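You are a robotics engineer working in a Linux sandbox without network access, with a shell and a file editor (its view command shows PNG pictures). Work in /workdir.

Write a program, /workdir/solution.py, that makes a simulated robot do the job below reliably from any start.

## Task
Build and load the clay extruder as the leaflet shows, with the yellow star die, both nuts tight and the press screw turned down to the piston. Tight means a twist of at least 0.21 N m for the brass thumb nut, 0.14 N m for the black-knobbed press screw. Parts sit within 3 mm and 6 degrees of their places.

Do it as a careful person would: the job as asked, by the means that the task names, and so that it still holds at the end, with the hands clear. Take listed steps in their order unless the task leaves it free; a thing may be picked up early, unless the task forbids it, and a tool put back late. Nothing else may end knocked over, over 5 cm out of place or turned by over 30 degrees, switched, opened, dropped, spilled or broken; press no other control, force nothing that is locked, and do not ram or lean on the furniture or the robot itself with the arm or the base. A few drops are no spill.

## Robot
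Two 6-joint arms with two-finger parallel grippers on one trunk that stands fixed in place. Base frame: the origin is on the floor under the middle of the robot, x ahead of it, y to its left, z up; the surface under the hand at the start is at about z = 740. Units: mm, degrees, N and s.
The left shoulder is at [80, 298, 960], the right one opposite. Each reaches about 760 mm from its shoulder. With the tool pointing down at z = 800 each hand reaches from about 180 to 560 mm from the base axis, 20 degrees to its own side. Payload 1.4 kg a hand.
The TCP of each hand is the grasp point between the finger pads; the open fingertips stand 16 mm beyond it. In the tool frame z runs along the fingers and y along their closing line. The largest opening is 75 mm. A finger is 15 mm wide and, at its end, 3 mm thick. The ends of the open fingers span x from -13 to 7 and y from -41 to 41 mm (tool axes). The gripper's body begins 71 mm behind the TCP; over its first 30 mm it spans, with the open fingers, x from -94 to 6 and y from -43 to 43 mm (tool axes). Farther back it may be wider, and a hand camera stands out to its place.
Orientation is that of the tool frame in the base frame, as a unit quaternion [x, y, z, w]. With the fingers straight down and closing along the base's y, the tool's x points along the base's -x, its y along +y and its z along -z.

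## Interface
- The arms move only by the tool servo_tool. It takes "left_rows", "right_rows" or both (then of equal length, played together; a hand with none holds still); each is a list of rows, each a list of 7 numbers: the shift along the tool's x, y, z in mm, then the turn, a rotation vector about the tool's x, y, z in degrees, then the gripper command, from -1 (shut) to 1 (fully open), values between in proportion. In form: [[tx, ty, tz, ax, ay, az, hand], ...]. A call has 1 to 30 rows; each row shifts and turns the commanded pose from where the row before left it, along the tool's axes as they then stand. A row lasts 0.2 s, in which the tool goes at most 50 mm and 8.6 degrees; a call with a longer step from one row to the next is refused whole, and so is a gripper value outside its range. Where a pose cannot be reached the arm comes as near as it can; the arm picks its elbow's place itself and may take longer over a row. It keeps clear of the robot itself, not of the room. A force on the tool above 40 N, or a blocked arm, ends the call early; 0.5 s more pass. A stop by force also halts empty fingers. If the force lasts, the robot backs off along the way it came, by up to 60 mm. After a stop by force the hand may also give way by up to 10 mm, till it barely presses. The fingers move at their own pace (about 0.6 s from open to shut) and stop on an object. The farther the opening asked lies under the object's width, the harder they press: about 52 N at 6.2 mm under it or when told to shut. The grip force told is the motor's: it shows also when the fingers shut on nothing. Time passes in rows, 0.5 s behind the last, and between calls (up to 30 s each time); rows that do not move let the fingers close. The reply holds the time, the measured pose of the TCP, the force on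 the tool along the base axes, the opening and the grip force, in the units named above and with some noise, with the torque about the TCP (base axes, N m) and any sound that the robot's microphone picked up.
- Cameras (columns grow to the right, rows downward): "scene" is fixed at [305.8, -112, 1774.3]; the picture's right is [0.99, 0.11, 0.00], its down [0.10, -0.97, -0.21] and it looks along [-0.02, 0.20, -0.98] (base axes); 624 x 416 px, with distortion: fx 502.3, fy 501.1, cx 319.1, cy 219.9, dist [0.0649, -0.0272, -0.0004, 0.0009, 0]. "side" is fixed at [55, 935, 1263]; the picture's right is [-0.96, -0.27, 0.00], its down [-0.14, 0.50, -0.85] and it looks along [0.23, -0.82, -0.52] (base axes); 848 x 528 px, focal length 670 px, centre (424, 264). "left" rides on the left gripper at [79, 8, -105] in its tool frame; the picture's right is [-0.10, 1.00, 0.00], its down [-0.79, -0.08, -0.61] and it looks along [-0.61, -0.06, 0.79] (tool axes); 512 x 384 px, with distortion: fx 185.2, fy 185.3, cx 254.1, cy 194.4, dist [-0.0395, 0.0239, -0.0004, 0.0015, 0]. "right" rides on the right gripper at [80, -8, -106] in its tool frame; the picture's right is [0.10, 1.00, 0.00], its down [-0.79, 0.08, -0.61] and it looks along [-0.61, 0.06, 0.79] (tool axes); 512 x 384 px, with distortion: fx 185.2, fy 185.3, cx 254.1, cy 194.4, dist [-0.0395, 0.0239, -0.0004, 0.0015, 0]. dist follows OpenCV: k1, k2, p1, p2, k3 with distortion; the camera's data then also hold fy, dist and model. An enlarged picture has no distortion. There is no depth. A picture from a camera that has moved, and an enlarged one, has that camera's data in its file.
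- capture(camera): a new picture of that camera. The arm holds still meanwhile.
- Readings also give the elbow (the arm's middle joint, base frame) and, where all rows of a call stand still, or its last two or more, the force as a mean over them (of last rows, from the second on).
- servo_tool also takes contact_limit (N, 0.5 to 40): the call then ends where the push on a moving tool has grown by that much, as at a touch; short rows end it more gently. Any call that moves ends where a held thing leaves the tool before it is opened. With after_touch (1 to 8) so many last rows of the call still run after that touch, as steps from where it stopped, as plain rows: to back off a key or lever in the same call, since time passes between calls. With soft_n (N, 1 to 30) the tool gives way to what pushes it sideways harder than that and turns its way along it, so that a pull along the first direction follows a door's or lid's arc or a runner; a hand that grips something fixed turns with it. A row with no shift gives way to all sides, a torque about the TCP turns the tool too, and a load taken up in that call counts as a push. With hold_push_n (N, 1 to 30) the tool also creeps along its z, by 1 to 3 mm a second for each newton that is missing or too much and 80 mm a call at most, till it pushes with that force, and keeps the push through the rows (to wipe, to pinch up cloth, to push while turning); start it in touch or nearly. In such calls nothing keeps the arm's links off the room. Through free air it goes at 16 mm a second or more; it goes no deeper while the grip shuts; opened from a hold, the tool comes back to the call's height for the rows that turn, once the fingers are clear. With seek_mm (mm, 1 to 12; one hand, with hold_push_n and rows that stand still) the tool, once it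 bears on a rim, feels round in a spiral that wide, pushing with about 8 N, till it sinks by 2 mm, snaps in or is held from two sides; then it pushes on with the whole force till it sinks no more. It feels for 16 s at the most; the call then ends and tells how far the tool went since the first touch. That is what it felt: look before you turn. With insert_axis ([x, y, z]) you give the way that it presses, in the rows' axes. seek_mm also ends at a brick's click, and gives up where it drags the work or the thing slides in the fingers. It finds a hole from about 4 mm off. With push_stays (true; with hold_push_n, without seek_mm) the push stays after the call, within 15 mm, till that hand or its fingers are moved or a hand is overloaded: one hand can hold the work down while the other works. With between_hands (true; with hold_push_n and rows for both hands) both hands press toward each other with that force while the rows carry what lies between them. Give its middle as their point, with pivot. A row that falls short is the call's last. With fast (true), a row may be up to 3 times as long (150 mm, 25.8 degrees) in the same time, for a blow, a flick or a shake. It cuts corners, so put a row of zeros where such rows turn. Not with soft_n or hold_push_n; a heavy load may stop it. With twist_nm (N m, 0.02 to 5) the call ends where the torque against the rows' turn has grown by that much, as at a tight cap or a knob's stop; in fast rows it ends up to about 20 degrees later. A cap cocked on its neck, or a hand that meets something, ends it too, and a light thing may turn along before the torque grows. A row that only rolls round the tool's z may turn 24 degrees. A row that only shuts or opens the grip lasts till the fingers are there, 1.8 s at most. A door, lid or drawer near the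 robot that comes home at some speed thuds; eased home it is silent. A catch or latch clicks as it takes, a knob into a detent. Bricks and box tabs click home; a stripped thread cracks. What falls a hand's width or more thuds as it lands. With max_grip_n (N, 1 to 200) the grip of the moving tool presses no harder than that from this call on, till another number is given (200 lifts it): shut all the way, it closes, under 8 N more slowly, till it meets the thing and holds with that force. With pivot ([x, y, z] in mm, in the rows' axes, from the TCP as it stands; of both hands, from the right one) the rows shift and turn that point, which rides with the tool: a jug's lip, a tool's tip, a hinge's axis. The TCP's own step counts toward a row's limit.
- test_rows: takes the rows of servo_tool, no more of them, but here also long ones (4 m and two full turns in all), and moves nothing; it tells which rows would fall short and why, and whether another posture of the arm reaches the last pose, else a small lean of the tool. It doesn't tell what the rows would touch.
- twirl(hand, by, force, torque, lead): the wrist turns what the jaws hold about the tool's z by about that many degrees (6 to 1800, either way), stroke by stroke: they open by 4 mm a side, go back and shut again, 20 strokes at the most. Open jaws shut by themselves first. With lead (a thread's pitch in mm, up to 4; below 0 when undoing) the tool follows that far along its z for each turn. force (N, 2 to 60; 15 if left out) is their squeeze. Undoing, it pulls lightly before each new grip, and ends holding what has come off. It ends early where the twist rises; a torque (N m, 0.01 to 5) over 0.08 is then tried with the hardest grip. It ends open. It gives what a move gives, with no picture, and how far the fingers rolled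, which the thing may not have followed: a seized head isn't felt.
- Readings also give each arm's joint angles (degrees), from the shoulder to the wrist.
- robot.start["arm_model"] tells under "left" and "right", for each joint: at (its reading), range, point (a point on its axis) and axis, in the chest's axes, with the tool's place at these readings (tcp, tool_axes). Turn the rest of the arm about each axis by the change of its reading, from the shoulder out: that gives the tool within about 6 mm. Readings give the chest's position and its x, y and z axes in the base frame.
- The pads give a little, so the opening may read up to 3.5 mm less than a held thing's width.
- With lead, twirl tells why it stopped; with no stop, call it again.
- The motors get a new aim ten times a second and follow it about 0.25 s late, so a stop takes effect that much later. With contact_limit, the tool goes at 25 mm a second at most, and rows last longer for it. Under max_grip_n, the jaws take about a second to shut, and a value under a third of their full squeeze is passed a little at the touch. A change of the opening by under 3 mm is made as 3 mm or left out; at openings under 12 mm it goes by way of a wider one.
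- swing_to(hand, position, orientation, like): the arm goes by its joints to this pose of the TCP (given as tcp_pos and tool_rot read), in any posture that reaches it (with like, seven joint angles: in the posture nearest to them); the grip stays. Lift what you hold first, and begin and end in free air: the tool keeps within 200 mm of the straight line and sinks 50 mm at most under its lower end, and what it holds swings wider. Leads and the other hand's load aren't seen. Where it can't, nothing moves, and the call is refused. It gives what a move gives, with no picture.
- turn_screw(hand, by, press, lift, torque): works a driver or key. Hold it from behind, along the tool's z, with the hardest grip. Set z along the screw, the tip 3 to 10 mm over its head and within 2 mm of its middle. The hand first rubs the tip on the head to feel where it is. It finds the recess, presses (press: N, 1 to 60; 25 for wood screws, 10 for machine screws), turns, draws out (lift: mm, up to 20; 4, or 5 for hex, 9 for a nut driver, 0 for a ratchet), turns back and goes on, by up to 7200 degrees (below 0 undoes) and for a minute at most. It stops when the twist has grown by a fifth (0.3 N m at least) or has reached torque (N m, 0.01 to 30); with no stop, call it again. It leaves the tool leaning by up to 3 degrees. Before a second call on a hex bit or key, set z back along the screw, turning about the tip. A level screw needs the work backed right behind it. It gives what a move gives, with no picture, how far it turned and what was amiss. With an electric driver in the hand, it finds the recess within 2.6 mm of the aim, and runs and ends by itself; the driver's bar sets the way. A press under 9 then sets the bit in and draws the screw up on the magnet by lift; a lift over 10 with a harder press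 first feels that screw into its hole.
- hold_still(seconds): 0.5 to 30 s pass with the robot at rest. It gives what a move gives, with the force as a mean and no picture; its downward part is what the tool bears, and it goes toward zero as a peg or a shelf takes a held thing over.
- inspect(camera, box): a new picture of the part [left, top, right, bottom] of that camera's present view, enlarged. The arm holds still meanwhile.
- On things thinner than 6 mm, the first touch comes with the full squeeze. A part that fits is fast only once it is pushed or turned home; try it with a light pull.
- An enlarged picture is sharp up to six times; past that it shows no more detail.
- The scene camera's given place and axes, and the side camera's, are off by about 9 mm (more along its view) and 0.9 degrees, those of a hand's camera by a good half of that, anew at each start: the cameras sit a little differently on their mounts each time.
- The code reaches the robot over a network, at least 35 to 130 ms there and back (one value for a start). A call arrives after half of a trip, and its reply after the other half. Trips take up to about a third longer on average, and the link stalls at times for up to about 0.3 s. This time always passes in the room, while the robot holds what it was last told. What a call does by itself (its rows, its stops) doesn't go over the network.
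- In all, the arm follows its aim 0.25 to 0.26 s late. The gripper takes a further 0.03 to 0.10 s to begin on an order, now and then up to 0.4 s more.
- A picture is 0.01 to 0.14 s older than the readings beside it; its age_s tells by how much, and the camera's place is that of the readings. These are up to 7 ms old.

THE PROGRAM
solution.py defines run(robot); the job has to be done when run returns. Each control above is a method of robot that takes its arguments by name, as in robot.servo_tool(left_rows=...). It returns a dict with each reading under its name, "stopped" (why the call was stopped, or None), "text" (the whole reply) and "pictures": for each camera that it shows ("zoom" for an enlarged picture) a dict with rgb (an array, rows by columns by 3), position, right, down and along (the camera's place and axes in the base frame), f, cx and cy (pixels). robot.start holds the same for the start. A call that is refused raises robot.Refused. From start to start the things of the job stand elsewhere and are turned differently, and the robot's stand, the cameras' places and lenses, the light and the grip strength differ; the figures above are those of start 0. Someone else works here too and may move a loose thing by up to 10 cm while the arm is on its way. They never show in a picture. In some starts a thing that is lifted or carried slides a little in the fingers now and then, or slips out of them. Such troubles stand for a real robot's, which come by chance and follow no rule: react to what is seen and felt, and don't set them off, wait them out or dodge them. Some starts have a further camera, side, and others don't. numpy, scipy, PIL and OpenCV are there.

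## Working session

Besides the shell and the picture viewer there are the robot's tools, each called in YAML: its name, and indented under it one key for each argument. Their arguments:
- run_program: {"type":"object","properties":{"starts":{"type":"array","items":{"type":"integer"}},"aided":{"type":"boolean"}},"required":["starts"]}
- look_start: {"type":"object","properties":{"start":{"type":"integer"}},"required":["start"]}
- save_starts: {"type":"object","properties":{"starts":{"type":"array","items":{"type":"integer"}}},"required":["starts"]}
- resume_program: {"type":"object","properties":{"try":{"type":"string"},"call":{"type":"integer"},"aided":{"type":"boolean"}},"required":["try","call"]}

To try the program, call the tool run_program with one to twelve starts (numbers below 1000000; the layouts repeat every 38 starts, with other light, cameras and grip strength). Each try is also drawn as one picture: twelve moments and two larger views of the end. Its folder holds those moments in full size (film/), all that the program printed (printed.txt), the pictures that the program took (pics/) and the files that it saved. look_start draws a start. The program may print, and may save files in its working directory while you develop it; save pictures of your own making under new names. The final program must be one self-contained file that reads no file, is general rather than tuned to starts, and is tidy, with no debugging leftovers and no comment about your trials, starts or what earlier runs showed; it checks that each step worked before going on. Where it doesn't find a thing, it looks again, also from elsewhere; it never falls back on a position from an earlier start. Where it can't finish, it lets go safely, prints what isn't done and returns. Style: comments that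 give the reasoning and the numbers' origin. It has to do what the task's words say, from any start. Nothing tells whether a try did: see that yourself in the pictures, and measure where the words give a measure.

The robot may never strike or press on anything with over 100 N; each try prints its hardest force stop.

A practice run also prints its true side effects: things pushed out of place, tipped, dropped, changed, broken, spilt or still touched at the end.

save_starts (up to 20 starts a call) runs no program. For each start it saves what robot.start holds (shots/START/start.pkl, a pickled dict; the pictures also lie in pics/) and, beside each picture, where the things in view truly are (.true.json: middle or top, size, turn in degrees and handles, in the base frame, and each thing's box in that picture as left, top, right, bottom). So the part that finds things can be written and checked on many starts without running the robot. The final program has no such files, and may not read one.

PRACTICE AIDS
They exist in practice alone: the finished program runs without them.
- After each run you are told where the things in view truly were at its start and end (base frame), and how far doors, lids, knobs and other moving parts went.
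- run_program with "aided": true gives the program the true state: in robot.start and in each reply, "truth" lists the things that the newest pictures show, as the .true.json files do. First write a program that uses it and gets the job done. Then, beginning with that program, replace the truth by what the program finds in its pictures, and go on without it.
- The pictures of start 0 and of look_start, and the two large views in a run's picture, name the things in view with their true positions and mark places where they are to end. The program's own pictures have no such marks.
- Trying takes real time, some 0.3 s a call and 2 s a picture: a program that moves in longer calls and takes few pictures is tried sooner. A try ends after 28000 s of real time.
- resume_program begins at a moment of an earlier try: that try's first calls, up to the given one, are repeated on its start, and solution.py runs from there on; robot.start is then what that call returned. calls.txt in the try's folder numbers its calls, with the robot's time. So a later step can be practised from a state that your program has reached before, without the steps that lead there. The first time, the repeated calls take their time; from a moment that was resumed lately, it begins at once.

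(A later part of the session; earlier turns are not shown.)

```bash
cd /workdir && cat src/00_head.py src/10_poses.py src/20_shapes.py
```

```text
"""Builds and loads the clay extruder in the leaflet's order.

The scene camera finds the parts roughly. Each hand camera is calibrated on the
stand and its board, and then measures each part before it is gripped, in the
fingers and at its seat, by fitting the part's edges to enlarged pictures.

Lengths are in mm, angles in degrees. Poses are 4 x 4 matrices in the stand's
frame unless said otherwise: its origin lies on the board under the middle of
the stand, z points up and y along the line of the two rods.
"""
from collections import namedtuple
from contextlib import suppress
from functools import cached_property, lru_cache
from itertools import product

import cv2
import numpy as np
from scipy.spatial.transform import Rotation


# ---------------------------------------------------------------------- poses

def pose(axes=np.eye(3), at=(0, 0, 0)):
    T = np.eye(4)
    T[:3, :3], T[:3, 3] = axes, at
    return T


def shift(x=0, y=0, z=0):
    return pose(at=(x, y, z))


def turn(i, j, degrees):
    """The turn that takes axis i toward axis j."""
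    T = np.eye(4)
    T[i, i] = T[j, j] = np.cos(np.radians(degrees))
    T[j, i] = np.sin(np.radians(degrees))
    T[i, j] = -T[j, i]
    return T


def Rx(degrees):
    return turn(1, 2, degrees)


def Ry(degrees):
    return turn(2, 0, degrees)


def Rz(degrees):
    return turn(0, 1, degrees)


def inv(T):
    return pose(T[:3, :3].T, -T[:3, :3].T @ T[:3, 3])


def apply(T, points):
    return np.asarray(points, float) @ T[:3, :3].T + T[:3, 3]


def twist(x):
    """The pose, or stack of poses, for a shift and a rotation vector."""
    x = np.asarray(x, float)
    T = np.zeros(x.shape[:-1] + (4, 4))
    T[..., :3, :3] = Rotation.from_rotvec(x[..., 3:], degrees=True).as_matrix()
    T[..., :3, 3], T[..., 3, 3] = x[..., :3], 1
    return T


def untwist(T):
    return np.r_[T[:3, 3], Rotation.from_matrix(T[:3, :3]).as_rotvec(degrees=True)]


def adjoint(T):
    """Carries a small twist from T's own frame into its parent's frame."""
    A = np.zeros((6, 6))
    A[:3, :3] = A[3:, 3:] = T[:3, :3]
    A[:3, 3:] = np.radians(np.cross(np.eye(3), T[:3, 3])) @ T[:3, :3]
    return A


def carried(cov, T):
    return adjoint(T) @ cov @ adjoint(T).T


def spread(*sigmas):
    """The covariance of a twist: six sigmas, or one each for shift and turn."""
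    return np.diag(np.square(np.repeat(sigmas, 6 // len(sigmas)), dtype=float))


def norm(v):
    return np.linalg.norm(v, axis=-1)


def lean(T):
    """How far T's z axis is from pointing straight up."""
    return np.degrees(np.arccos(np.clip(T[2, 2], -1, 1)))


def heading(T):
    return np.degrees(np.arctan2(T[1, 0] - T[0, 1], T[0, 0] + T[1, 1]))


# --------------------------------------------------------------------- shapes

class Box:
    def __init__(self, half_x, half_y, bottom, top, x=0, y=0):
        self.low = np.array([x - half_x, y - half_y, bottom], float)
        self.high = np.array([x + half_x, y + half_y, top], float)
        self.middle = (self.low + self.high) / 2

    def span(self, start, way):
        """How far along each ray the solid begins and ends."""
        a, b = (self.low - start) / way, (self.high - start) / way
        return np.minimum(a, b).max(1), np.maximum(a, b).min(1)

    def distance(self, points):
        d = np.maximum(self.low - points, points - self.high)
        return norm(np.maximum(d, 0)) + np.minimum(d.max(1), 0)


class Cylinder(Box):
    def __init__(self, radius, bottom, top, x=0, y=0):
        super().__init__(radius, radius, bottom, top, x, y)
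        self.radius, self.axis = radius, np.array([x, y], float)

    def span(self, start, way):
        off, flat = start[:, :2] - self.axis, way[:, :2]
        a, b = (flat ** 2).sum(1), (off * flat).sum(1)
        root = np.sqrt(np.maximum(b * b - a * ((off ** 2).sum(1) - self.radius ** 2), 0))
        low, high = ((z[2] - start[:, 2]) / way[:, 2] for z in (self.low, self.high))
        return (np.maximum((-b - root) / a, np.minimum(low, high)),
                np.minimum((-b + root) / a, np.maximum(low, high)))

    def distance(self, points):
        out = np.hypot(*(points[:, :2] - self.axis).T) - self.radius
        up = np.maximum(self.low[2] - points[:, 2], points[:, 2] - self.high[2])
        return np.hypot(np.maximum(out, 0), np.maximum(up, 0)) + np.minimum(np.maximum(out, up), 0)


class Shape:
    """Solids, which block the view and the hand, and the edges that a picture shows.

    An edge point is a row of place, direction and weight; the weight is lower
    for edges that shadows and reflections often spoil.
    """

    def __init__(self, *solids, holes=()):
        self.solids, self.holes = solids, holes
        self.fixed, self.walls, self.rims = np.zeros((0, 7)), [], []
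        self.low = np.min([s.low for s in solids], 0)
        self.high = np.max([s.high for s in solids], 0)
        self.corners = np.array(np.meshgrid(*zip(self.low, self.high))).reshape(3, 8).T
        self.middle, self.reach = (self.low + self.high) / 2, norm(self.high - self.low) / 2

    def curve(self, points, ways, weight=1):
        rows = np.c_[points, ways / norm(ways)[:, None], np.full(len(points), weight)]
        self.fixed = np.vstack([self.fixed, rows])
        return self

    def line(self, a, b, weight=1):
        way = np.subtract(b, a)
        n = int(np.clip(norm(way) / 4, 3, 30))
        return self.curve(a + np.outer((np.arange(n) + .5) / n, way), np.tile(way, (n, 1)), weight)

    def rectangle(self, half_x, half_y, z, x=0, y=0, weight=1):
        ends = [(x + half_x * i, y + half_y * j, z) for i, j in ((1, 1), (-1, 1), (-1, -1), (1, -1))]
        for k in range(4):
            self.line(ends[k], ends[k - 1], weight)
        return self

    def circle(self, radius, z, x=0, y=0, weight=1):
        a = np.linspace(0, 2 * np.pi, 48 if radius > 12 else 24, endpoint=False)
        points = np.c_[x + radius * np.cos(a), y + radius * np.sin(a), z + 0 * a]
        return self.curve(points, np.c_[-np.sin(a), np.cos(a), 0 * a], weight)

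    def wall(self, radius, bottom, top, x=0, y=0, weight=1):
        """A round wall, whose two outlines depend on where it is seen from."""
        n = int(np.clip((top - bottom) / 3, 3, 20))
        self.walls.append((x, y, radius, bottom + (top - bottom) * (np.arange(n) + .5) / n, weight))
        return self

    def rim(self, points, face):
        """A closed edge of a black thing, which shows well only where it is the outline.
        Face is 1 if the flat side next to it looks up, and -1 if down."""
        ways = np.roll(points, -1, 0) - np.roll(points, 1, 0)
        self.rims.append((slice(len(self.fixed), len(self.fixed) + len(points)), face))
        return self.curve(points, ways)

    def edges(self, eye):
        rows = [self.fixed.copy()]
        for span, face in self.rims:
            rim = rows[0][span]
            toward = eye - rim[:, :3]
            rim[:, 6] *= np.where((toward * rim[:, :3])[:, :2].sum(1) * face * toward[:, 2] < 0, 1, .1)
        for x, y, radius, heights, weight in self.walls:
            toward = np.arctan2(eye[1] - y, eye[0] - x)
            aside = np.arccos(min(radius / (np.hypot(eye[0] - x, eye[1] - y) + 1e-9), 1))
            for a in (toward + aside, toward - aside) if aside > .5 else ():
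                row = [x + radius * np.cos(a), y + radius * np.sin(a), 0, 0, 0, 1, weight]
                rows.append(row + np.outer(heights, np.eye(7)[2]))
        return np.vstack(rows)

    def hides(self, points, eye):
        """Which points lie behind more than a graze of the solids."""
        length = norm(eye - points)
        way = (eye - points) / length[:, None] + 1e-9
        inside = np.zeros(len(points))
        for solid in self.solids:
            a, b = solid.span(points, way)
            a, b = np.maximum(a, 0), np.minimum(b, length)
            inside += np.maximum(b - a, 0)
            for hole in self.holes:
                c, d = hole.span(points, way)
                inside -= np.maximum(np.minimum(d, b) - np.maximum(c, a), 0)
        return inside > 1.5

    def distance(self, points):
        return np.min([solid.distance(points) for solid in self.solids], 0)

    @cached_property
    def skin(self):
        """Points all over the outside, to test it against other things."""
        points = [self.fixed[:, :3]]
        for x, y, radius, heights, _ in self.walls:
            a, z = (g.ravel() for g in np.meshgrid(np.arange(12) * np.pi / 6, heights[::2]))
            points.append(np.c_[x + radius * np.cos(a), y + radius * np.sin(a), z])
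        return np.vstack(points)


class Thing:
    """A shape at a place."""

    def __init__(self, shape, place=np.eye(4)):
        self.shape, self.place = shape, place

    @property
    def middle(self):
        return apply(self.place, self.shape.middle)

    def surround(self, margin):
        corners = self.shape.corners
        return apply(self.place, corners + margin * np.sign(corners - self.shape.middle))

    def distance(self, points):
        return self.shape.distance(apply(inv(self.place), points))


class Group:
    """Things that are fitted as one, in the frame of the first."""

    def __init__(self, *things):
        self.members = [(thing.shape, inv(things[0].place) @ thing.place) for thing in things]
        self.middle, self.reach = things[0].shape.middle, things[0].shape.reach

    def edges(self, eye):
        rows = [(shape.edges(apply(inv(at), eye)), at) for shape, at in self.members]
        return np.vstack([np.c_[apply(at, e[:, :3]), e[:, 3:6] @ at[:3, :3].T, e[:, 6]] for e, at in rows])

    def hides(self, points, eye):
        return np.any([shape.hides(apply(inv(at), points), apply(inv(at), eye)) for shape, at in self.members], 0)


# All sizes below were measured by fitting these models to enlarged pictures.
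TABLE = -12                     # the board is 12 thick
BOARD = Box(150, 380, TABLE, 0, x=-45)
BLOCK = Box(30, 30, 0, 30, x=45, y=-200)
RODS, ROD_TOP, ROD_NECK = (57, -57), 151.1, 134.3     # a rod is thinner above its neck


def stand_shape():
    posts = [Cylinder(r, z0, z1, y=y) for y in RODS for r, z0, z1 in ((8.9, 12, 42), (3.8, 42, 151))]
    s = Shape(Box(48, 85, 0, 12), *posts)
    s.rectangle(48, 85, 12).rectangle(48, 85, 0, weight=.3).rectangle(26, 26, 12, weight=.5)
    for y in RODS:
        s.circle(9, 42, y=y).wall(9, 17, 42, y=y, weight=.3)
        s.wall(3.9, 42, 137, y=y).wall(3.9, 137, 149, y=y).circle(3.05, ROD_TOP, y=y, weight=.5)
    return s


def bench_shape():
    """The board with its wooden block, and the stand where it is at the start."""
    stand = stand_shape()
    s = Shape(BLOCK, *stand.solids)
    s.fixed, s.walls = stand.fixed, stand.walls
    s.rectangle(150, 380, 0, x=-45, weight=.7)
    return s.rectangle(30, 30, 30, 45, -200, weight=.5).circle(6.45, 30, 45, -200)


def tile_shape():
    s = Shape(Box(24.9, 24.9, .9, 11.1), Box(24.1, 24.1, 0, 12))      # its edges are rounded
    for half, z in ((24.1, 0), (24.9, .9), (24.9, 11.1), (24.1, 12)):
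        s.rectangle(half, half, z, weight=.7)
    return s


def holder_shape():
    s = Shape(Box(72, 29, 0, 12), holes=(Cylinder(23.7, 8, 12), Cylinder(15, 0, 8)))
    s.rectangle(72, 29, 12).rectangle(72, 29, 0, weight=.4)
    s.circle(23.7, 12).circle(23.7, 8, weight=.4).circle(15, 8).circle(15, 0, weight=.4)
    for x in RODS:
        s.circle(4.7, 12, x).circle(4.7, 0, x)
    return s


def puck_shape(radius, height, inset, rise):
    """A cylinder whose rims are chamfered by inset and rise."""
    s = Shape(Cylinder(radius, rise, height - rise), Cylinder(radius - inset, 0, rise),
              Cylinder(radius - inset, height - rise, height))
    for face, rim in ((0, rise), (height, height - rise)):
        s.circle(radius - inset, face, weight=.7).circle(radius, rim, weight=.7)
    return s.wall(radius, rise, height - rise)


def barrel_shape():
    s = Shape(Cylinder(27.5, 0, 60), holes=(Cylinder(20, 9, 60), Cylinder(23.7, 0, 9)))
    s.circle(27.5, 60).circle(20, 60).wall(27.5, 9, 60).circle(27.8, 8.1).circle(27.8, 2.1)
    return s.circle(27.5, 0, weight=.4).circle(23.7, 0)


def spacer_shape():
    s = Shape(Cylinder(7.8, 0, 74)).wall(7.8, 0, 74)
    return s.circle(7.8, 74).circle(4.3, 74).circle(7.8, 0).circle(4.3, 0)


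def yoke_shape():
    s = Shape(Box(72, 18, 0, 10), Cylinder(12.7, 10, 15))
    s.rectangle(72, 18, 10).rectangle(72, 18, 0, weight=.4)
    s.circle(12.7, 15).circle(12.7, 10, weight=.5).circle(6.3, 15).circle(6.3, 0)
    for x in RODS:
        s.circle(4.55, 10, x).circle(4.55, 0, x)
    return s


def nut_shape():
    s = Shape(Cylinder(14.5, 5, 15), Cylinder(7.5, 0, 5)).wall(14.5, 5, 15).wall(7.5, 0, 5)
    s.circle(14.5, 15).circle(14.5, 5, weight=.6).circle(4.25, 15)
    return s.circle(7.5, 0).circle(7.5, 5).circle(4.7, 0)


def screw_shape():
    s = Shape(Cylinder(20.5, 57.7, 72), Cylinder(5, 0, 53), Cylinder(11, 53, 57.7))
    s.wall(5.4, 2, 52).circle(3.7, 0, weight=.3).circle(9, 53.2, weight=.3).wall(22.3, 57.7, 69.5)
    a = np.arange(60) * np.pi / 30
    out, along = np.c_[np.cos(a), np.sin(a), 0 * a], np.c_[-np.sin(a), np.cos(a), 0 * a]
    for z in 3.3 + 4 * np.arange(12):       # the thread's crests
        s.curve(5.5 * out[::6] + (0, 0, z), along[::6], .7)
    for z, radius, face in ((72, 18.7, 1), (69.5, 21.7, 1), (57.7, 21.7, -1)):      # the six-lobed knob
        s.rim((radius + 1.3 * np.cos(6 * a))[:, None] * out + (0, 0, z), face)
    return s


STAND, BENCH = stand_shape(), bench_shape()
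GROUND = Thing(Shape(BOARD, Box(900, 900, TABLE - 50, TABLE)))
# The leaflet is an A3 card that leans back by 30 degrees; its origin is the middle of its foot.
LEAFLET = Shape(Box(152, 210, -6, 0, x=152)).rectangle(152, 210, 0, x=152)
LEAFLET_LEAN = Ry(-60.3)
# The slab that the arms stand on, in the robot's base frame.
PLATFORM = Shape(Box(121, 435, 790, 862, x=40))
```

```bash
cd /workdir && cat src/30_vision.py src/45_hand.py
```

```text
# --------------------------------------------------------------- edge fitting

Fit = namedtuple("Fit", "pose cov score count")


class View:
    """One picture and its lens."""

    def __init__(self, picture):
        self.rgb = np.ascontiguousarray(np.asarray(picture["rgb"])[..., :3])
        self.size = np.array(self.rgb.shape[1::-1])
        self.f = float(picture["f"])
        self.centre = np.array([picture["cx"], picture["cy"]]) - .5   # pixel middles are whole here
        # The root evens out the contrast between dark and bright regions.
        self.tone = np.sqrt(cv2.GaussianBlur(self.rgb.astype(np.float32), (0, 0), .8) + 10)
        self.maps, self.place = {}, camera_place(picture)

    def project(self, points):
        return points[..., :2] / np.maximum(points[..., 2:], 1) * self.f + self.centre

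    def shows(self, pixels):
        inside = (pixels > 2) & (pixels < self.size - 3)
        return inside[..., 0] & inside[..., 1]

    def sample(self, image, pixels):
        flat = pixels.reshape(len(pixels), -1, 2).astype(np.float32)
        values = cv2.remap(image, flat, None, cv2.INTER_LINEAR, borderMode=cv2.BORDER_REPLICATE)
        return values.reshape(*pixels.shape[:-1], -1)

    def edge_maps(self, blur):
        """For eight directions, how clear an edge runs near each pixel (0 to 1)."""
        if blur not in self.maps:
            image = cv2.GaussianBlur(self.tone, (0, 0), blur / 2)
            gx, gy = (cv2.Sobel(image, cv2.CV_32F, *d) / 4 for d in ((1, 0), (0, 1)))
            xx, xy, yy = (cv2.transform(g, np.ones((1, 3))) for g in (gx * gx, gx * gy, gy * gy))
            maps = []
            for a in np.arange(8) * np.pi / 4:
                excess = (xx - yy) * float(np.cos(a)) + xy * float(2 * np.sin(a))
                clear = np.maximum(excess, 0)
                clear /= clear + (xx + yy - excess) / 2 + 1 / blur
                maps.append(cv2.GaussianBlur(clear, (0, 0), blur * .7))
            self.maps[blur] = np.array(maps)
        return self.maps[blur]

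    def rate(self, poses, edges, blur):
        """How well the edges meet those of the picture, for each of many poses."""
        axes = poses[:, :3, :3].transpose(0, 2, 1)
        points = edges[:, :3] @ axes + poses[:, None, :3, 3]
        pixels = self.project(points)
        ways = self.project(points + .1 * edges[:, 3:6] @ axes) - pixels
        across = np.round(np.arctan2(ways[..., 0], -ways[..., 1]) * 8 / np.pi).astype(int) % 8
        at = np.clip(np.round(pixels).astype(int), 0, self.size - 1)
        values = np.where(self.shows(pixels), self.edge_maps(blur)[across, at[..., 1], at[..., 0]], .1)
        return values @ edges[:, 6] / edges[:, 6].sum()

    def steps(self, T, edges, reach):
        """The steps of colour across each edge point: their offsets (px), how clear
        they are, and how the point's own offset changes with a twist of T."""
        points, ways = apply(T, edges[:, :3]), edges[:, 3:6] @ T[:3, :3].T
        pixels = self.project(points)
        along = self.project(points + .1 * ways) - pixels
        along /= norm(along)[:, None] + 1e-12
        across = np.c_[-along[:, 1], along[:, 0]]
        offsets = np.arange(-reach - 1., reach + 2)
        grid = (pixels[:, None, None] + offsets[:, None, None] * across[:, None, None]
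                + np.array([-1.5, 0, 1.5])[:, None] * along[:, None, None])
        colours = self.sample(self.tone, grid).mean(2)
        slope = norm(colours[:, 2:] - colours[:, :-2])
        before, here, after = slope[:, :-2], slope[:, 1:-1], slope[:, 2:]
        peak = (here >= before) & (here > after)
        between = peak * (before - after) / np.minimum(2 * (before - 2 * here + after), -1e-6)
        depth = points[:, 2:]
        pull = self.f / depth * np.c_[across, -(across * points[:, :2] / depth).sum(1)] @ T[:3, :3]
        jacobian = np.c_[pull, np.radians(np.cross(edges[:, :3], pull))]
        return offsets[2:-2] + between, peak * here ** 2 / (here ** 2 + 1), jacobian


class Sight:
    """Pictures from one place of a camera, and the things that may stand in the way.

    Poses of shapes are in the camera's frame in visible, search and fit.
    """

    def __init__(self, views, camera, doubt, hiders):
        self.views, self.camera, self.doubt, self.hiders = views, camera, doubt, hiders

    def visible(self, shape, T, but=None):
        edges = shape.edges(inv(T)[:3, 3])
        points = apply(T, edges[:, :3])
        keep = (points[:, 2] > 20) & np.any([v.shows(v.project(points)) for v in self.views], 0)
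        world = inv(self.camera)
        others = [(h.shape, world @ h.place) for h in self.hiders if h is not but]
        for other, at in [(shape, T)] + others:
            rays = points[keep] / norm(points[keep])[:, None]
            if (norm(np.cross(rays, apply(at, other.middle))) < other.reach).any():
                local = inv(at)
                keep[keep] = ~other.hides(apply(local, points[keep]), local[:3, 3])
        return edges[keep]

    def rate(self, shape, places, blur):
        """How well the shape fits at each of many places (stand's frame), seen with a blur in mm."""
        view, poses = self.views[0], inv(self.camera) @ places
        edges = np.random.default_rng(0).permutation(self.visible(shape, poses[0]))[:70]
        if len(edges) < 8:
            return np.full(len(places), .1)
        return view.rate(poses, edges, int(np.clip(blur * view.f / poses[0, 2, 3], 2, 10)))

    def search(self, shape, guess, cov, but=None, tries=1500):
        """The merit and pose of the best of many random poses about the guess, narrowed down in rounds."""
        view, random = self.views[0], np.random.default_rng(0)
        edges = self.visible(shape, guess, but)
        edges = random.permutation(edges[view.shows(view.project(apply(guess, edges[:, :3])))])[:140]
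        if len(edges) < 8:
            return 0, guess
        root = np.linalg.cholesky(cov)
        draws = np.vstack([np.zeros(6), random.normal(size=(tries, 6))])
        for blur, scatter in ((5, .3), (3, .15), (2, .07), (2, 0)):
            merit = view.rate(guess @ twist(draws @ root.T), edges, blur) - .002 * norm(draws) ** 2
            best = draws[np.argsort(-merit)[:tries // 50]]
            draws = np.repeat(best, 25, 0)
            draws = np.vstack([best, draws + scatter * random.normal(size=draws.shape)])
        return merit.max(), guess @ twist(root @ best[0])

    def fit(self, shape, guess, cov, start=None, but=None, widths=(4, 2.5, 1.5, 1, 1)):
        """Draws the shape's edges onto the nearest steps of colour, ever more choosily.

        The score is the share of the edge points that end on a clear step.
        """
        T, prior = guess if start is None else start, np.linalg.inv(cov)
        for width in widths:
            edges = self.visible(shape, T, but)
            shown = [edges[v.shows(v.project(apply(T, edges[:, :3])))] for v in self.views]
            weight = np.vstack(shown)[:, 6]
            if len(weight) < 8:
                return Fit(guess, cov, 0, 0)
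            found = [v.steps(T, e, int(3 * width + 2)) for v, e in zip(self.views, shown) if len(e)]
            offsets, clear, jacobian = (np.vstack(part) for part in zip(*found))
            gone, step = untwist(inv(guess) @ T), np.zeros(6)
            for _ in range(4):
                miss = offsets - (jacobian @ step)[:, None]
                share = clear * np.exp(-.5 * (miss / width) ** 2)
                total = share.sum(1)
                trust = weight * total / (total + .25) / (2 * width) ** 2
                information = jacobian.T @ (jacobian * trust[:, None]) + prior
                pull = jacobian.T @ (trust * (share * miss).sum(1) / (total + 1e-9))
                step += np.linalg.solve(information, pull - prior @ (gone + step))
            T = T @ twist(step)
        return Fit(T, np.linalg.inv(information), weight @ share.max(1) / weight.sum(), weight.sum())

    def find(self, shape, guess, cov, but=None, wide=False):
        """Fits a shape in the stand's frame; cov is the doubt about the guess in its own axes.

        Blur makes a thing look some tenths of a mm too large or small, so that part
        of its seeming distance is taken for an illusion and removed again.
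        """
        guess = inv(self.camera) @ guess
        cov = cov + carried(self.doubt, inv(guess))
        ray = np.r_[shape.middle - inv(guess)[:3, 3], 0, 0, 0] * .35 / shape.reach
        loose = cov + np.outer(ray, ray)
        fits = [self.fit(shape, guess, loose, guess, but)]
        if wide:
            start = self.search(shape, guess, loose, but)[1]
            fits += [self.fit(shape, guess, loose, start, but, widths) for widths in ((4, 2.5, 1.5, 1), (1.5, 1, 1))]
        best = max(fits, key=lambda found: found.score)
        moved = cov @ np.linalg.solve(loose, untwist(inv(guess) @ best.pose))
        return best._replace(pose=self.camera @ guess @ twist(moved))

    def greenish(self, points):
        """Whether a third of these points (stand's frame) show at least a fifth less red than green."""
        view = self.views[0]
        red, green, _ = view.sample(view.rgb, view.project(apply(inv(self.camera), points))).T
        return (red < .8 * green).mean() > 1 / 3

    def find_camera(self, wide=False):
        """Fits the bench, before anything is touched, and so tells where the camera truly is."""
        found = self.find(BENCH, np.eye(4), spread(.01, .001), wide=wide)
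        camera = inv(found.pose) @ self.camera
        return found._replace(pose=camera, cov=carried(found.cov, inv(camera)))


def camera_place(picture):
    """Where the robot believes the camera to be, in its base frame."""
    axes = np.array([picture["right"], picture["down"], picture["along"]], float).T
    return pose(Rotation.from_matrix(axes).as_matrix(), picture["position"])


def zoom(robot, name, points=None, margin=1.15):
    """A picture without distortion of these points (camera's frame), or of the whole view."""
    lens = robot.start["pictures"][name]
    size = np.array(np.shape(lens["rgb"])[1::-1])
    low, high = np.zeros(2), size
    if points is not None:
        pixels = points[:, :2] / np.maximum(points[:, 2:], 20) * lens["f"] + [lens["cx"], lens["cy"]]
        low, high = np.clip(pixels.min(0), 0, size), np.clip(pixels.max(0), 0, size)
        half = size / 2 * np.clip(margin * ((high - low) / size).max(), 1 / 6, 1)
        middle = np.clip((low + high) / 2, half, size - half)
        low, high = middle - half, middle + half
    box = [int(round(v)) for v in (*low, *high)]
    return View(robot.inspect(camera=name, box=box)["pictures"]["zoom"])


# ------------------------------------------------------------ the hand's bulk

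# A finger is a wedge, measured in pictures (tool axes): at each z, its back edge's x and its thickness.
FINGER_Z = (-67, -60, -52, -48, -38, -20, 1, 15.7)
FINGER_BACK = (-97, -97, -97, -80, -60, -40, -20, -6.5)
FINGER_THICK = (25, 25, 22, 21, 17.5, 11, 7, 3)
FINGER_FRONT = 6.3


@lru_cache
def finger_shape(width):
    """Both fingers as stacks of boxes, a little too large, for what they hide."""
    boxes = []
    for z0, z1 in ((-60, -40), (-40, -20), (-20, -2), (-2, 8), (8, 17.5)):
        back, thick = np.interp(z0, FINGER_Z, FINGER_BACK) - 1, np.interp(z0, FINGER_Z, FINGER_THICK) + 2
        front = FINGER_FRONT + 1.5
        boxes += [Box((front - back) / 2, thick / 2, z0, z1, (front + back) / 2, y * (width + thick - 2) / 2)
                  for y in (-1, 1)]
    return Shape(*boxes)


def ball_grid(xs, ys, zs, radius):
    points = np.array(np.meshgrid(xs, ys, zs)).reshape(3, -1).T
    return np.c_[points, np.full(len(points), radius)]


@lru_cache
def hand_balls(width):
    """The hand as balls (x, y, z, radius) in the tool's frame; the fingers' are mere points."""
    balls = []
    for z in np.linspace(FINGER_Z[0], FINGER_Z[-1], 21):
        back, thick = np.interp(z, FINGER_Z, FINGER_BACK), np.interp(z, FINGER_Z, FINGER_THICK)
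        xs = np.linspace(back, FINGER_FRONT, int((FINGER_FRONT - back) / 6) + 2)
        for side in (-1, 1):
            balls.append(ball_grid(xs, side * (width / 2 + thick), z, 0))
            balls.append(ball_grid(xs[[0, -1]], side * (width / 2 + thick * np.array([0, .33, .67])), z, 0))
            balls.append(ball_grid(xs[1:-1:2], side * width / 2, z, 0))
    balls += [ball_grid(np.linspace(-87, 1, 10), np.linspace(-35, 35, 8), (-68, -78), 8),   # body
              ball_grid(-44, 0, np.linspace(-95, -185, 7), 31),                             # motor
              ball_grid(-80, (-12, 12), (-90, -105), 14),                                   # its plug
              ball_grid(np.linspace(-10, 75, 10), (-4, 4), -121, 8),                        # stalk
              ball_grid(88, (-8, 8), -116, 28)]                                             # camera
    return np.vstack(balls)


def arm_balls(frames, width):
    """The hand, the wrist's motors and the forearm as balls, for the arm's true frames."""
    hand = hand_balls(round(width))
    wrist = [apply(frames[4], (68, 0, 0)), *np.linspace(frames[2, :3, 3], frames[3, :3, 3], 5),
             frames[4, :3, 3]]
    return np.vstack([np.c_[apply(frames[6], hand[:, :3]), hand[:, 3]], np.c_[wrist, np.full(7, 45)]])


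def clearance(balls, things, enough=30):
    """The least gap between the balls and the things, counted up to enough."""
    points, radii = balls[:, :3], balls[:, 3]
    least = enough
    for thing in things:
        corners = apply(thing.place, thing.shape.corners)
        outside = np.maximum(corners.min(0) - points, points - corners.max(0))
        near = np.maximum(np.maximum(outside[:, 0], outside[:, 1]), outside[:, 2]) - radii < least
        if near.any():
            least = min(least, (thing.distance(points[near]) - radii[near]).min())
    return least
```

```bash
cd /workdir && cat src/40_arm.py
```

```text
# ------------------------------------------------------------------- the arms

# The links' lengths and the joints' ranges are those of robot.start["arm_model"].
SHOULDERS = {"left": shift(60, 300, 960), "right": shift(60, -300, 960)}
UPPER, FORE, WRIST, HAND = 264, (245, 0, 60), 74, (-44, 0, -166.3)
LOWEST = np.array([-140, -88, -66, -178, -88, -118.])
HIGHEST = np.array([140, 118, 85, -2, 88, 118.])
STRAIGHT = -76.2        # the elbow's angle with the arm at full stretch
DOWN = Ry(180)
PADS = (0, 0, 10)       # the middle of the finger pads, in the tool's frame


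def links(q):
    """The frames of the six joints and of the tool, from the shoulder's frame."""
    frames = [Rz(q[0])]
    for step in (shift(20) @ Ry(q[1]), shift(z=UPPER) @ Ry(q[2]), shift(*FORE) @ Ry(q[3]),
                 shift(z=-WRIST) @ Rx(q[4]), Rz(q[5]), shift(*HAND) @ DOWN):
        frames.append(frames[-1] @ step)
    return np.array(frames)


def joint_axes(frames):
    return frames[np.arange(6), :3, [2, 1, 1, 1, 0, 2]]


def jacobian_at(frames, T):
    """The twist of T, in its own axes, for a degree of each joint."""
    axes = joint_axes(frames)
    sweep = np.radians(np.cross(axes, T[:3, 3] - frames[:6, :3, 3]))
    return np.c_[sweep @ T[:3, :3], axes @ T[:3, :3]].T


def joints_for(T):
    """The joint angles for a tool pose or a stack of them; not a number beyond reach."""
    axes = T[..., :3, :3] @ DOWN[:3, :3]
    wrist = T[..., :3, 3] - axes @ HAND
    swing = np.arctan2(wrist[..., 1], wrist[..., 0])
    c, s = np.cos(swing)[..., None], np.sin(swing)[..., None]
    out, side = c * axes[..., 0, :] + s * axes[..., 1, :], c * axes[..., 1, :] - s * axes[..., 0, :]
    pitch = np.arctan2(out[..., 2], axes[..., 2, 2])
    x = norm(wrist[..., :2]) - 20 + WRIST * np.sin(pitch)
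    z = wrist[..., 2] + WRIST * np.cos(pitch)
    fore = norm(FORE)
    cosine = (x * x + z * z - UPPER ** 2 - fore ** 2) / (2 * UPPER * fore)
    bend = np.arccos(np.where(abs(cosine) < 1, cosine, np.nan))
    shoulder = np.arctan2(x, z) - np.arctan2(fore * np.sin(bend), UPPER + fore * cosine)
    elbow = bend - np.arctan2(FORE[0], FORE[2])
    return np.degrees(np.stack([swing, shoulder, elbow, pitch - shoulder - elbow,
                                -np.arcsin(np.clip(side[..., 2], -1, 1)),
                                np.arctan2(side[..., 0], side[..., 1])], -1))


def room(q):
    """How far the joints are from the nearest end of their ranges; negative beyond reach."""
    return np.nan_to_num(np.minimum(q - LOWEST, HIGHEST - q).min(-1), nan=-99)


def weight_torques(frames):
    """The torques (N m) of the links' weight, from rough masses (kg) of an arm of this size."""
    at, axes = frames[:, :3, 3], joint_axes(frames)
    masses = np.array([1.3, 1, .45, .4, .35, .6])
    places = np.array([(at[1] + at[2]) / 2, (at[2] + at[3]) / 2, at[3], at[4],
                       *apply(frames[6], [(-44, 0, -130), (-35, 0, -75)])])
    borne = np.array([2, 3, 3, 4, 5, 6]) > np.arange(6)[:, None]
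    moments = (borne * masses) @ places - (borne @ masses)[:, None] * at[:6]
    return (np.cross(moments, [0, 0, -9.81e-3]) * axes).sum(1)


class Calibration:
    """Where an arm truly is for given readings.

    Five groups of six numbers explain the difference to about 0.3 mm: the joints'
    zero errors, their sag per N m of weight, their flex per degree that they trail
    the command, and twists of the shoulder and of the camera on its mount.
    """
    USUAL = np.r_[np.zeros(6), 0, .04, 0, .3, .7, 0, .35, .06, .04, .06, .22, .15, np.zeros(12)]
    SIGMA = np.r_[np.full(6, 2.5), .01, .03, .03, .25, .4, .1, .12, .05, .05, .08, .1, .1,
                  15, 15, 15, 1.2, 1.2, 1.2, 6, 6, 8, .6, .6, .6]
    REST = spread(.35, .08)     # what the model leaves unexplained at the camera

    def __init__(self, shoulder, mount):
        self.given_shoulder, self.given_mount = shoulder, mount
        self.values, self.cov = self.USUAL.copy(), np.diag(self.SIGMA ** 2)
        self.records = []
        self.update()

    def update(self):
        self.zero, self.sag, self.flex, at_shoulder, at_mount = self.values.reshape(5, 6)
        self.shoulder = self.given_shoulder @ twist(at_shoulder)
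        self.mount = self.given_mount @ twist(at_mount)

    def error(self, q, trail):
        return self.zero + self.sag * weight_torques(links(q)) + self.flex * trail

    def frames(self, q, trail):
        return self.shoulder @ links(q + self.error(q, trail))

    def camera(self, q, trail):
        """The camera's pose, and its twist for a unit of each value."""
        frames = self.frames(q, trail)
        camera = frames[6] @ self.mount
        joints = jacobian_at(frames, camera)
        return camera, np.hstack([joints, joints * weight_torques(links(q)), joints * trail,
                                  adjoint(inv(camera) @ self.shoulder), np.eye(6)])

    def learn(self, q, trail, camera, information):
        """Adds a measured camera pose and solves again, distrusting those that disagree."""
        information = information @ np.linalg.inv(np.eye(6) + self.REST @ information)
        self.records.append((q, trail, camera, information))
        for attempt in range(3):
            total = np.diag(self.SIGMA ** -2.)
            pull = total @ (self.USUAL - self.values)
            for q, trail, camera, information in self.records:
                model, slopes = self.camera(q, trail)
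                miss = untwist(inv(model) @ camera)
                weight = 1 / (1 + (miss @ information @ miss) / 30) if attempt else 1
                total += weight * slopes.T @ information @ slopes
                pull += weight * slopes.T @ information @ miss
            self.cov = np.linalg.inv(total)
            self.values = self.values + self.cov @ pull
            self.update()


class Arm:
    """One arm, steered by its joint readings so that the true tool gets where it should."""

    # How far (degrees) friction leaves each joint behind its command, as measured in free air.
    FRICTION = np.array([.2, .65, .45, .5, .45, .45])
    STIFFNESS = np.array([80, 80, 80, 10, 10, 10])      # N m a radian, measured under a known weight

    def __init__(self, robot, name):
        self.robot, self.name = robot, name
        self.read(robot.start)
        self.command, self.opening, self.held = self.q.copy(), 75., None
        read_tool = SHOULDERS[name] @ links(self.q)[6]
        mount = inv(read_tool) @ camera_place(robot.start["pictures"][name])
        self.model = Calibration(SHOULDERS[name], mount)
        self.lag = np.array([-self.FRICTION, self.FRICTION])    # after a move down, and up
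        self.failures = []      # tool poses at which something went wrong

    def read(self, reply):
        """Blends the joint and tool readings, which are rounded in different ways."""
        self.reply = {key[len(self.name) + 1:]: v for key, v in reply.items() if key.startswith(self.name)}
        j, side = self.reply["joint angles"], 1 if self.name == "left" else -1
        q = np.array([-side * j[0], j[1], j[3] - 90, j[4] - 90, side * (j[5] - 90), side * j[6]])
        frames = SHOULDERS[self.name] @ links(q)
        tool = pose(Rotation.from_quat(self.reply["tool_rot"]).as_matrix(), self.reply["tcp_pos"])
        noise = np.repeat([.1, .06], 3)
        slopes = jacobian_at(frames, frames[6]) / noise[:, None]
        miss = untwist(inv(frames[6]) @ tool) / noise
        self.q = q + np.linalg.solve(slopes.T @ slopes + np.eye(6) / .04 ** 2, slopes.T @ miss)

    @property
    def width(self):
        return self.reply["grip_width"]

    def grips(self, width):
        """Whether the shut fingers hold something that wide. The pads give by up to
        3.5 mm, and a fingertip may bear on the hub of a nut or knob."""
        return -3.5 < self.width - width < 5

    @property
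    def trail(self):
        return self.q - self.command

    @property
    def tool(self):
        return self.model.frames(self.q, self.trail)[6]

    def rough_joints(self, T):
        return joints_for(inv(self.model.shoulder) @ T) - self.model.zero

    def joints(self, T):
        """The readings at which the true tool is at T."""
        q = self.rough_joints(T)
        if room(q) < -3:
            raise Setback("a pose is out of reach")
        return q + self.model.zero - self.model.error(q, self.trail)

    def strain(self, q):
        """A cost for postures near the joints' ends, with a bent wrist or a stretched elbow.

        Pictures show that a nearly stretched elbow is straighter than it reads, by about the
        wrist's zero error over the sine of its bend. Under 13 degrees the arm sways and falls short.
        """
        bend = q[..., 2] - STRAIGHT
        bend = bend - max(self.model.zero[3], 0) / np.sin(np.radians(bend))
        cost = (np.maximum(15 - room(q), 0) / 6) ** 2 + (q[..., 4] / 45) ** 2 + (q[..., 5] / 120) ** 2
        return np.where((room(q) > 4) & (bend > 13), cost + (np.maximum(46 - bend, 0) / 17) ** 2, np.inf)

    def send(self, commands, **options):
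        """Plays one row for each set of joint commands."""
        grip = float(np.clip(self.opening / 37.5 - 1, -1, 1))
        for first in range(0, len(commands), 30):
            batch = commands[first:first + 30]
            tools = [links(q)[6] for q in (self.command, *batch)]
            rows = [[*map(float, untwist(inv(a) @ b)), grip] for a, b in zip(tools, tools[1:])]
            try:
                reply = self.robot.servo_tool(**{self.name + "_rows": rows}, **options)
            except self.robot.Refused as refusal:
                raise Setback(f"a move was refused: {refusal}") from None
            self.read(reply)
            self.command = np.array(batch[-1])
            if reply["stopped"]:
                self.command, self.lag = self.q.copy(), self.lag - self.lag.mean(0)
                if "left the tool" in reply["stopped"]:
                    self.held = None
                raise Setback(f"the {self.name} arm was stopped: {reply['stopped']}")

    def bend(self, q, force, at):
        """How far the command must lead for a force at a point given in the tool's frame."""
        frames = self.model.shoulder @ links(q)
        slopes = jacobian_at(frames, pose(at=apply(frames[6], at)))[:3]
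        return np.degrees(np.degrees(slopes.T @ force) / 1000 / self.STIFFNESS)

    def lead(self, q, step):
        """The command that ends a step of the joints at q, against friction and the load.

        Every move comes with a tremor of some tenths of a degree. A joint that is to
        stay is commanded to the middle of its friction band, where that can't shift it.
        """
        share = np.clip(step / .3, -1, 1) * np.where(abs(step) > 1, 1, .85)
        command = q + self.lag.mean(0) + share * (self.lag[1] - self.lag[0]) / 2
        if self.held:
            command += self.bend(q, (0, 0, self.held.kind.weight), self.held.middle)
        return command

    def follow(self, waypoints, pace=35, push=0, **options):
        """Goes through the waypoints (readings) at a pace in mm a row, eased in and out."""
        steps = np.diff([self.q, *waypoints], axis=0)
        path = [self.command] + [self.lead(q, step) + self.bend(q, (0, 0, -push), PADS)
                                 for q, step in zip(waypoints, steps)]
        fine = np.vstack([np.linspace(a, b, int(abs(b - a).max() / 2) + 1, endpoint=False)
                          for a, b in zip(path, path[1:])] + [path[-1]])
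        tools = [links(q)[6] for q in fine]
        moves = np.array([untwist(inv(a) @ b) for a, b in zip(tools, tools[1:])])
        effort = np.maximum(norm(moves[:, :3]) / pace, norm(moves[:, 3:]) / np.clip(pace / 2, 3, 7))
        done = np.r_[0, np.cumsum(effort + 1e-9)]
        n = int(np.ceil(done[-1] + min(2, 2 * done[-1])))
        speed = np.minimum(np.minimum(np.arange(n), np.arange(n)[::-1]) + 1, 3)
        at = np.cumsum(speed) / speed.sum() * done[-1]
        commands = list(np.transpose([np.interp(at, done, column) for column in fine.T]))
        # The robot takes itself for blocked if a call ends with the tool 30 mm from its command.
        # With a load, the lead against friction is therefore taken back once the arm has arrived.
        if self.held and norm((links(path[-1]) - links(waypoints[-1]))[6, :3, 3]) > 20:
            commands += [path[-1], path[-1], self.lead(waypoints[-1], np.zeros(6))]
        self.send(commands, **options)

    def go(self, goal, pace=35):
        """One move through free air, from which the joints' present friction is learnt."""
        step = goal - self.q
        self.follow([goal], pace)
        short, far = np.clip(goal - self.q, -1, 1), abs(step) > 1
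        self.lag += short * np.where(far, np.where([step < 0, step > 0], .55, .15), .25)
        band = np.clip((self.lag[1] - self.lag[0]) / 2, .4 * self.FRICTION, 2 * self.FRICTION)
        self.lag = np.clip(self.lag.mean(0), -2, 2) + [-band, band]
        say('   BLOCKED goal', goal, 'q', self.q, 'command', self.command, 'lag', self.lag.ravel()) if norm((links(goal) - links(self.q))[6, :3, 3]) > 16 else 0
        if norm((links(goal) - links(self.q))[6, :3, 3]) > 16:
            raise Setback(f"something is in the {self.name} hand's way")

    def axes_at(self, T):
        """Level axes at T, with x along the arm's reach, in which direction it is least exact."""
        way = (T - self.model.shoulder)[:2, 3]
        return shift(*T[:3, 3]) @ Rz(np.degrees(np.arctan2(way[1], way[0])))

    def settle(self, T, within, point=np.eye(4), tries=6):
        """Corrects until the point (a pose in the tool's frame) is where T puts it: within
        so much along the reach, across it and in height, and turned by less than a degree."""
        scale = 1 / np.r_[within, 1.5, 1.5, 1]
        for attempt in range(tries + 1):
            here = self.axes_at(self.tool @ point)
            miss = untwist(inv(here) @ T @ inv(self.tool) @ here) * scale
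            if norm(miss) < 1 or attempt == tries:
                break
            goal = self.joints(T)
            if norm(miss / scale) < 6:
                slopes = jacobian_at(self.model.frames(self.q, self.trail), here)
                goal = self.q + fewest_steps(slopes * scale[:, None], miss)
            self.go(goal, pace=12)
        say('    settled', attempt, miss / scale)
        return norm(miss) < 1

    def bear(self, T, force, at, rows=3):
        """Moves in touch with something: to T, pushing with the force at a point of the tool's frame."""
        goal = self.joints(T)
        command = self.lead(goal, goal - self.q) + self.bend(goal, force, at)
        self.send(np.linspace(self.command, command, rows + 1)[1:])

    def twist_on(self, point, step):
        """The clockwise torque (N m) that the hand puts on an upright axis through the point.

        The joints are springs, so their lag tells it more finely than the force reading.
        """
        slopes = jacobian_at(self.model.frames(self.q, self.trail), pose(at=point))
        slopes[:3] = np.degrees(slopes[:3]) / 1000
        lag = np.radians(self.lead(self.q, step) - self.command)
        compliance = slopes.T / self.STIFFNESS[:, None] / np.radians(.3)
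        prior = np.diag(np.array([3, 3, 3, .08, .08, 2]) ** -2.)
        return np.linalg.solve(compliance.T @ compliance + prior, compliance.T @ lag / np.radians(.3))

    def relax(self):
        """Takes away what push is left, so that the hand stays put when it lets go."""
        self.send(np.linspace(self.command, self.q + self.lag.mean(0), 3)[1:])

    def grip(self, opening, **options):
        self.opening = opening
        self.send([self.command], **options)

    def look(self, hiders, *regions):
        """Pictures of the regions, each some points or None for the whole view, once the arm is at rest."""
        for _ in range(4):
            camera, slopes = self.model.camera(self.q, self.trail)
            views = [zoom(self.robot, self.name, r if r is None else apply(inv(camera), r)) for r in regions]
            last_read = SHOULDERS[self.name] @ links(self.q)[6] @ self.model.given_mount
            say('    drift', untwist(inv(last_read) @ views[-1].place)) if norm(untwist(inv(last_read) @ views[-1].place)[:3]) > .5 else 0
            if norm((views[-1].place - last_read)[:3, 3]) < 1:
                break
            self.read(self.robot.hold_still(seconds=.5))
        doubt = 3 * (slopes @ self.model.cov @ slopes.T + self.model.REST)
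        return Sight(views, camera, doubt, [*hiders, Thing(finger_shape(round(self.width)), self.tool)])


def fewest_steps(slopes, miss):
    """Joint steps that remove most of a miss. Each joint that moves stops a little
    off (the sigmas below, in degrees), so only those worth that risk take part."""
    risk = norm(slopes.T * np.array([.08, .2, .25, .2, .12, .15])[:, None]) ** 2
    best, least = np.zeros(6), np.inf
    for subset in range(1, 64):
        used = np.array([subset >> j & 1 for j in range(6)], bool)
        A = slopes[:, used]
        step = np.linalg.solve(A.T @ A + np.diag(risk[used]), A.T @ miss)
        cost = norm(miss - A @ step) ** 2 + risk[used] @ (1 + step ** 2)
        if cost < least and abs(step).min() > .06:
            best, least = np.zeros(6), cost
            best[used] = step
    return best


class Setback(Exception):
    """A step did not go as planned; the job looks again and tries anew."""



class Stuck(Setback):
    """The hand or its load does not come free."""
```

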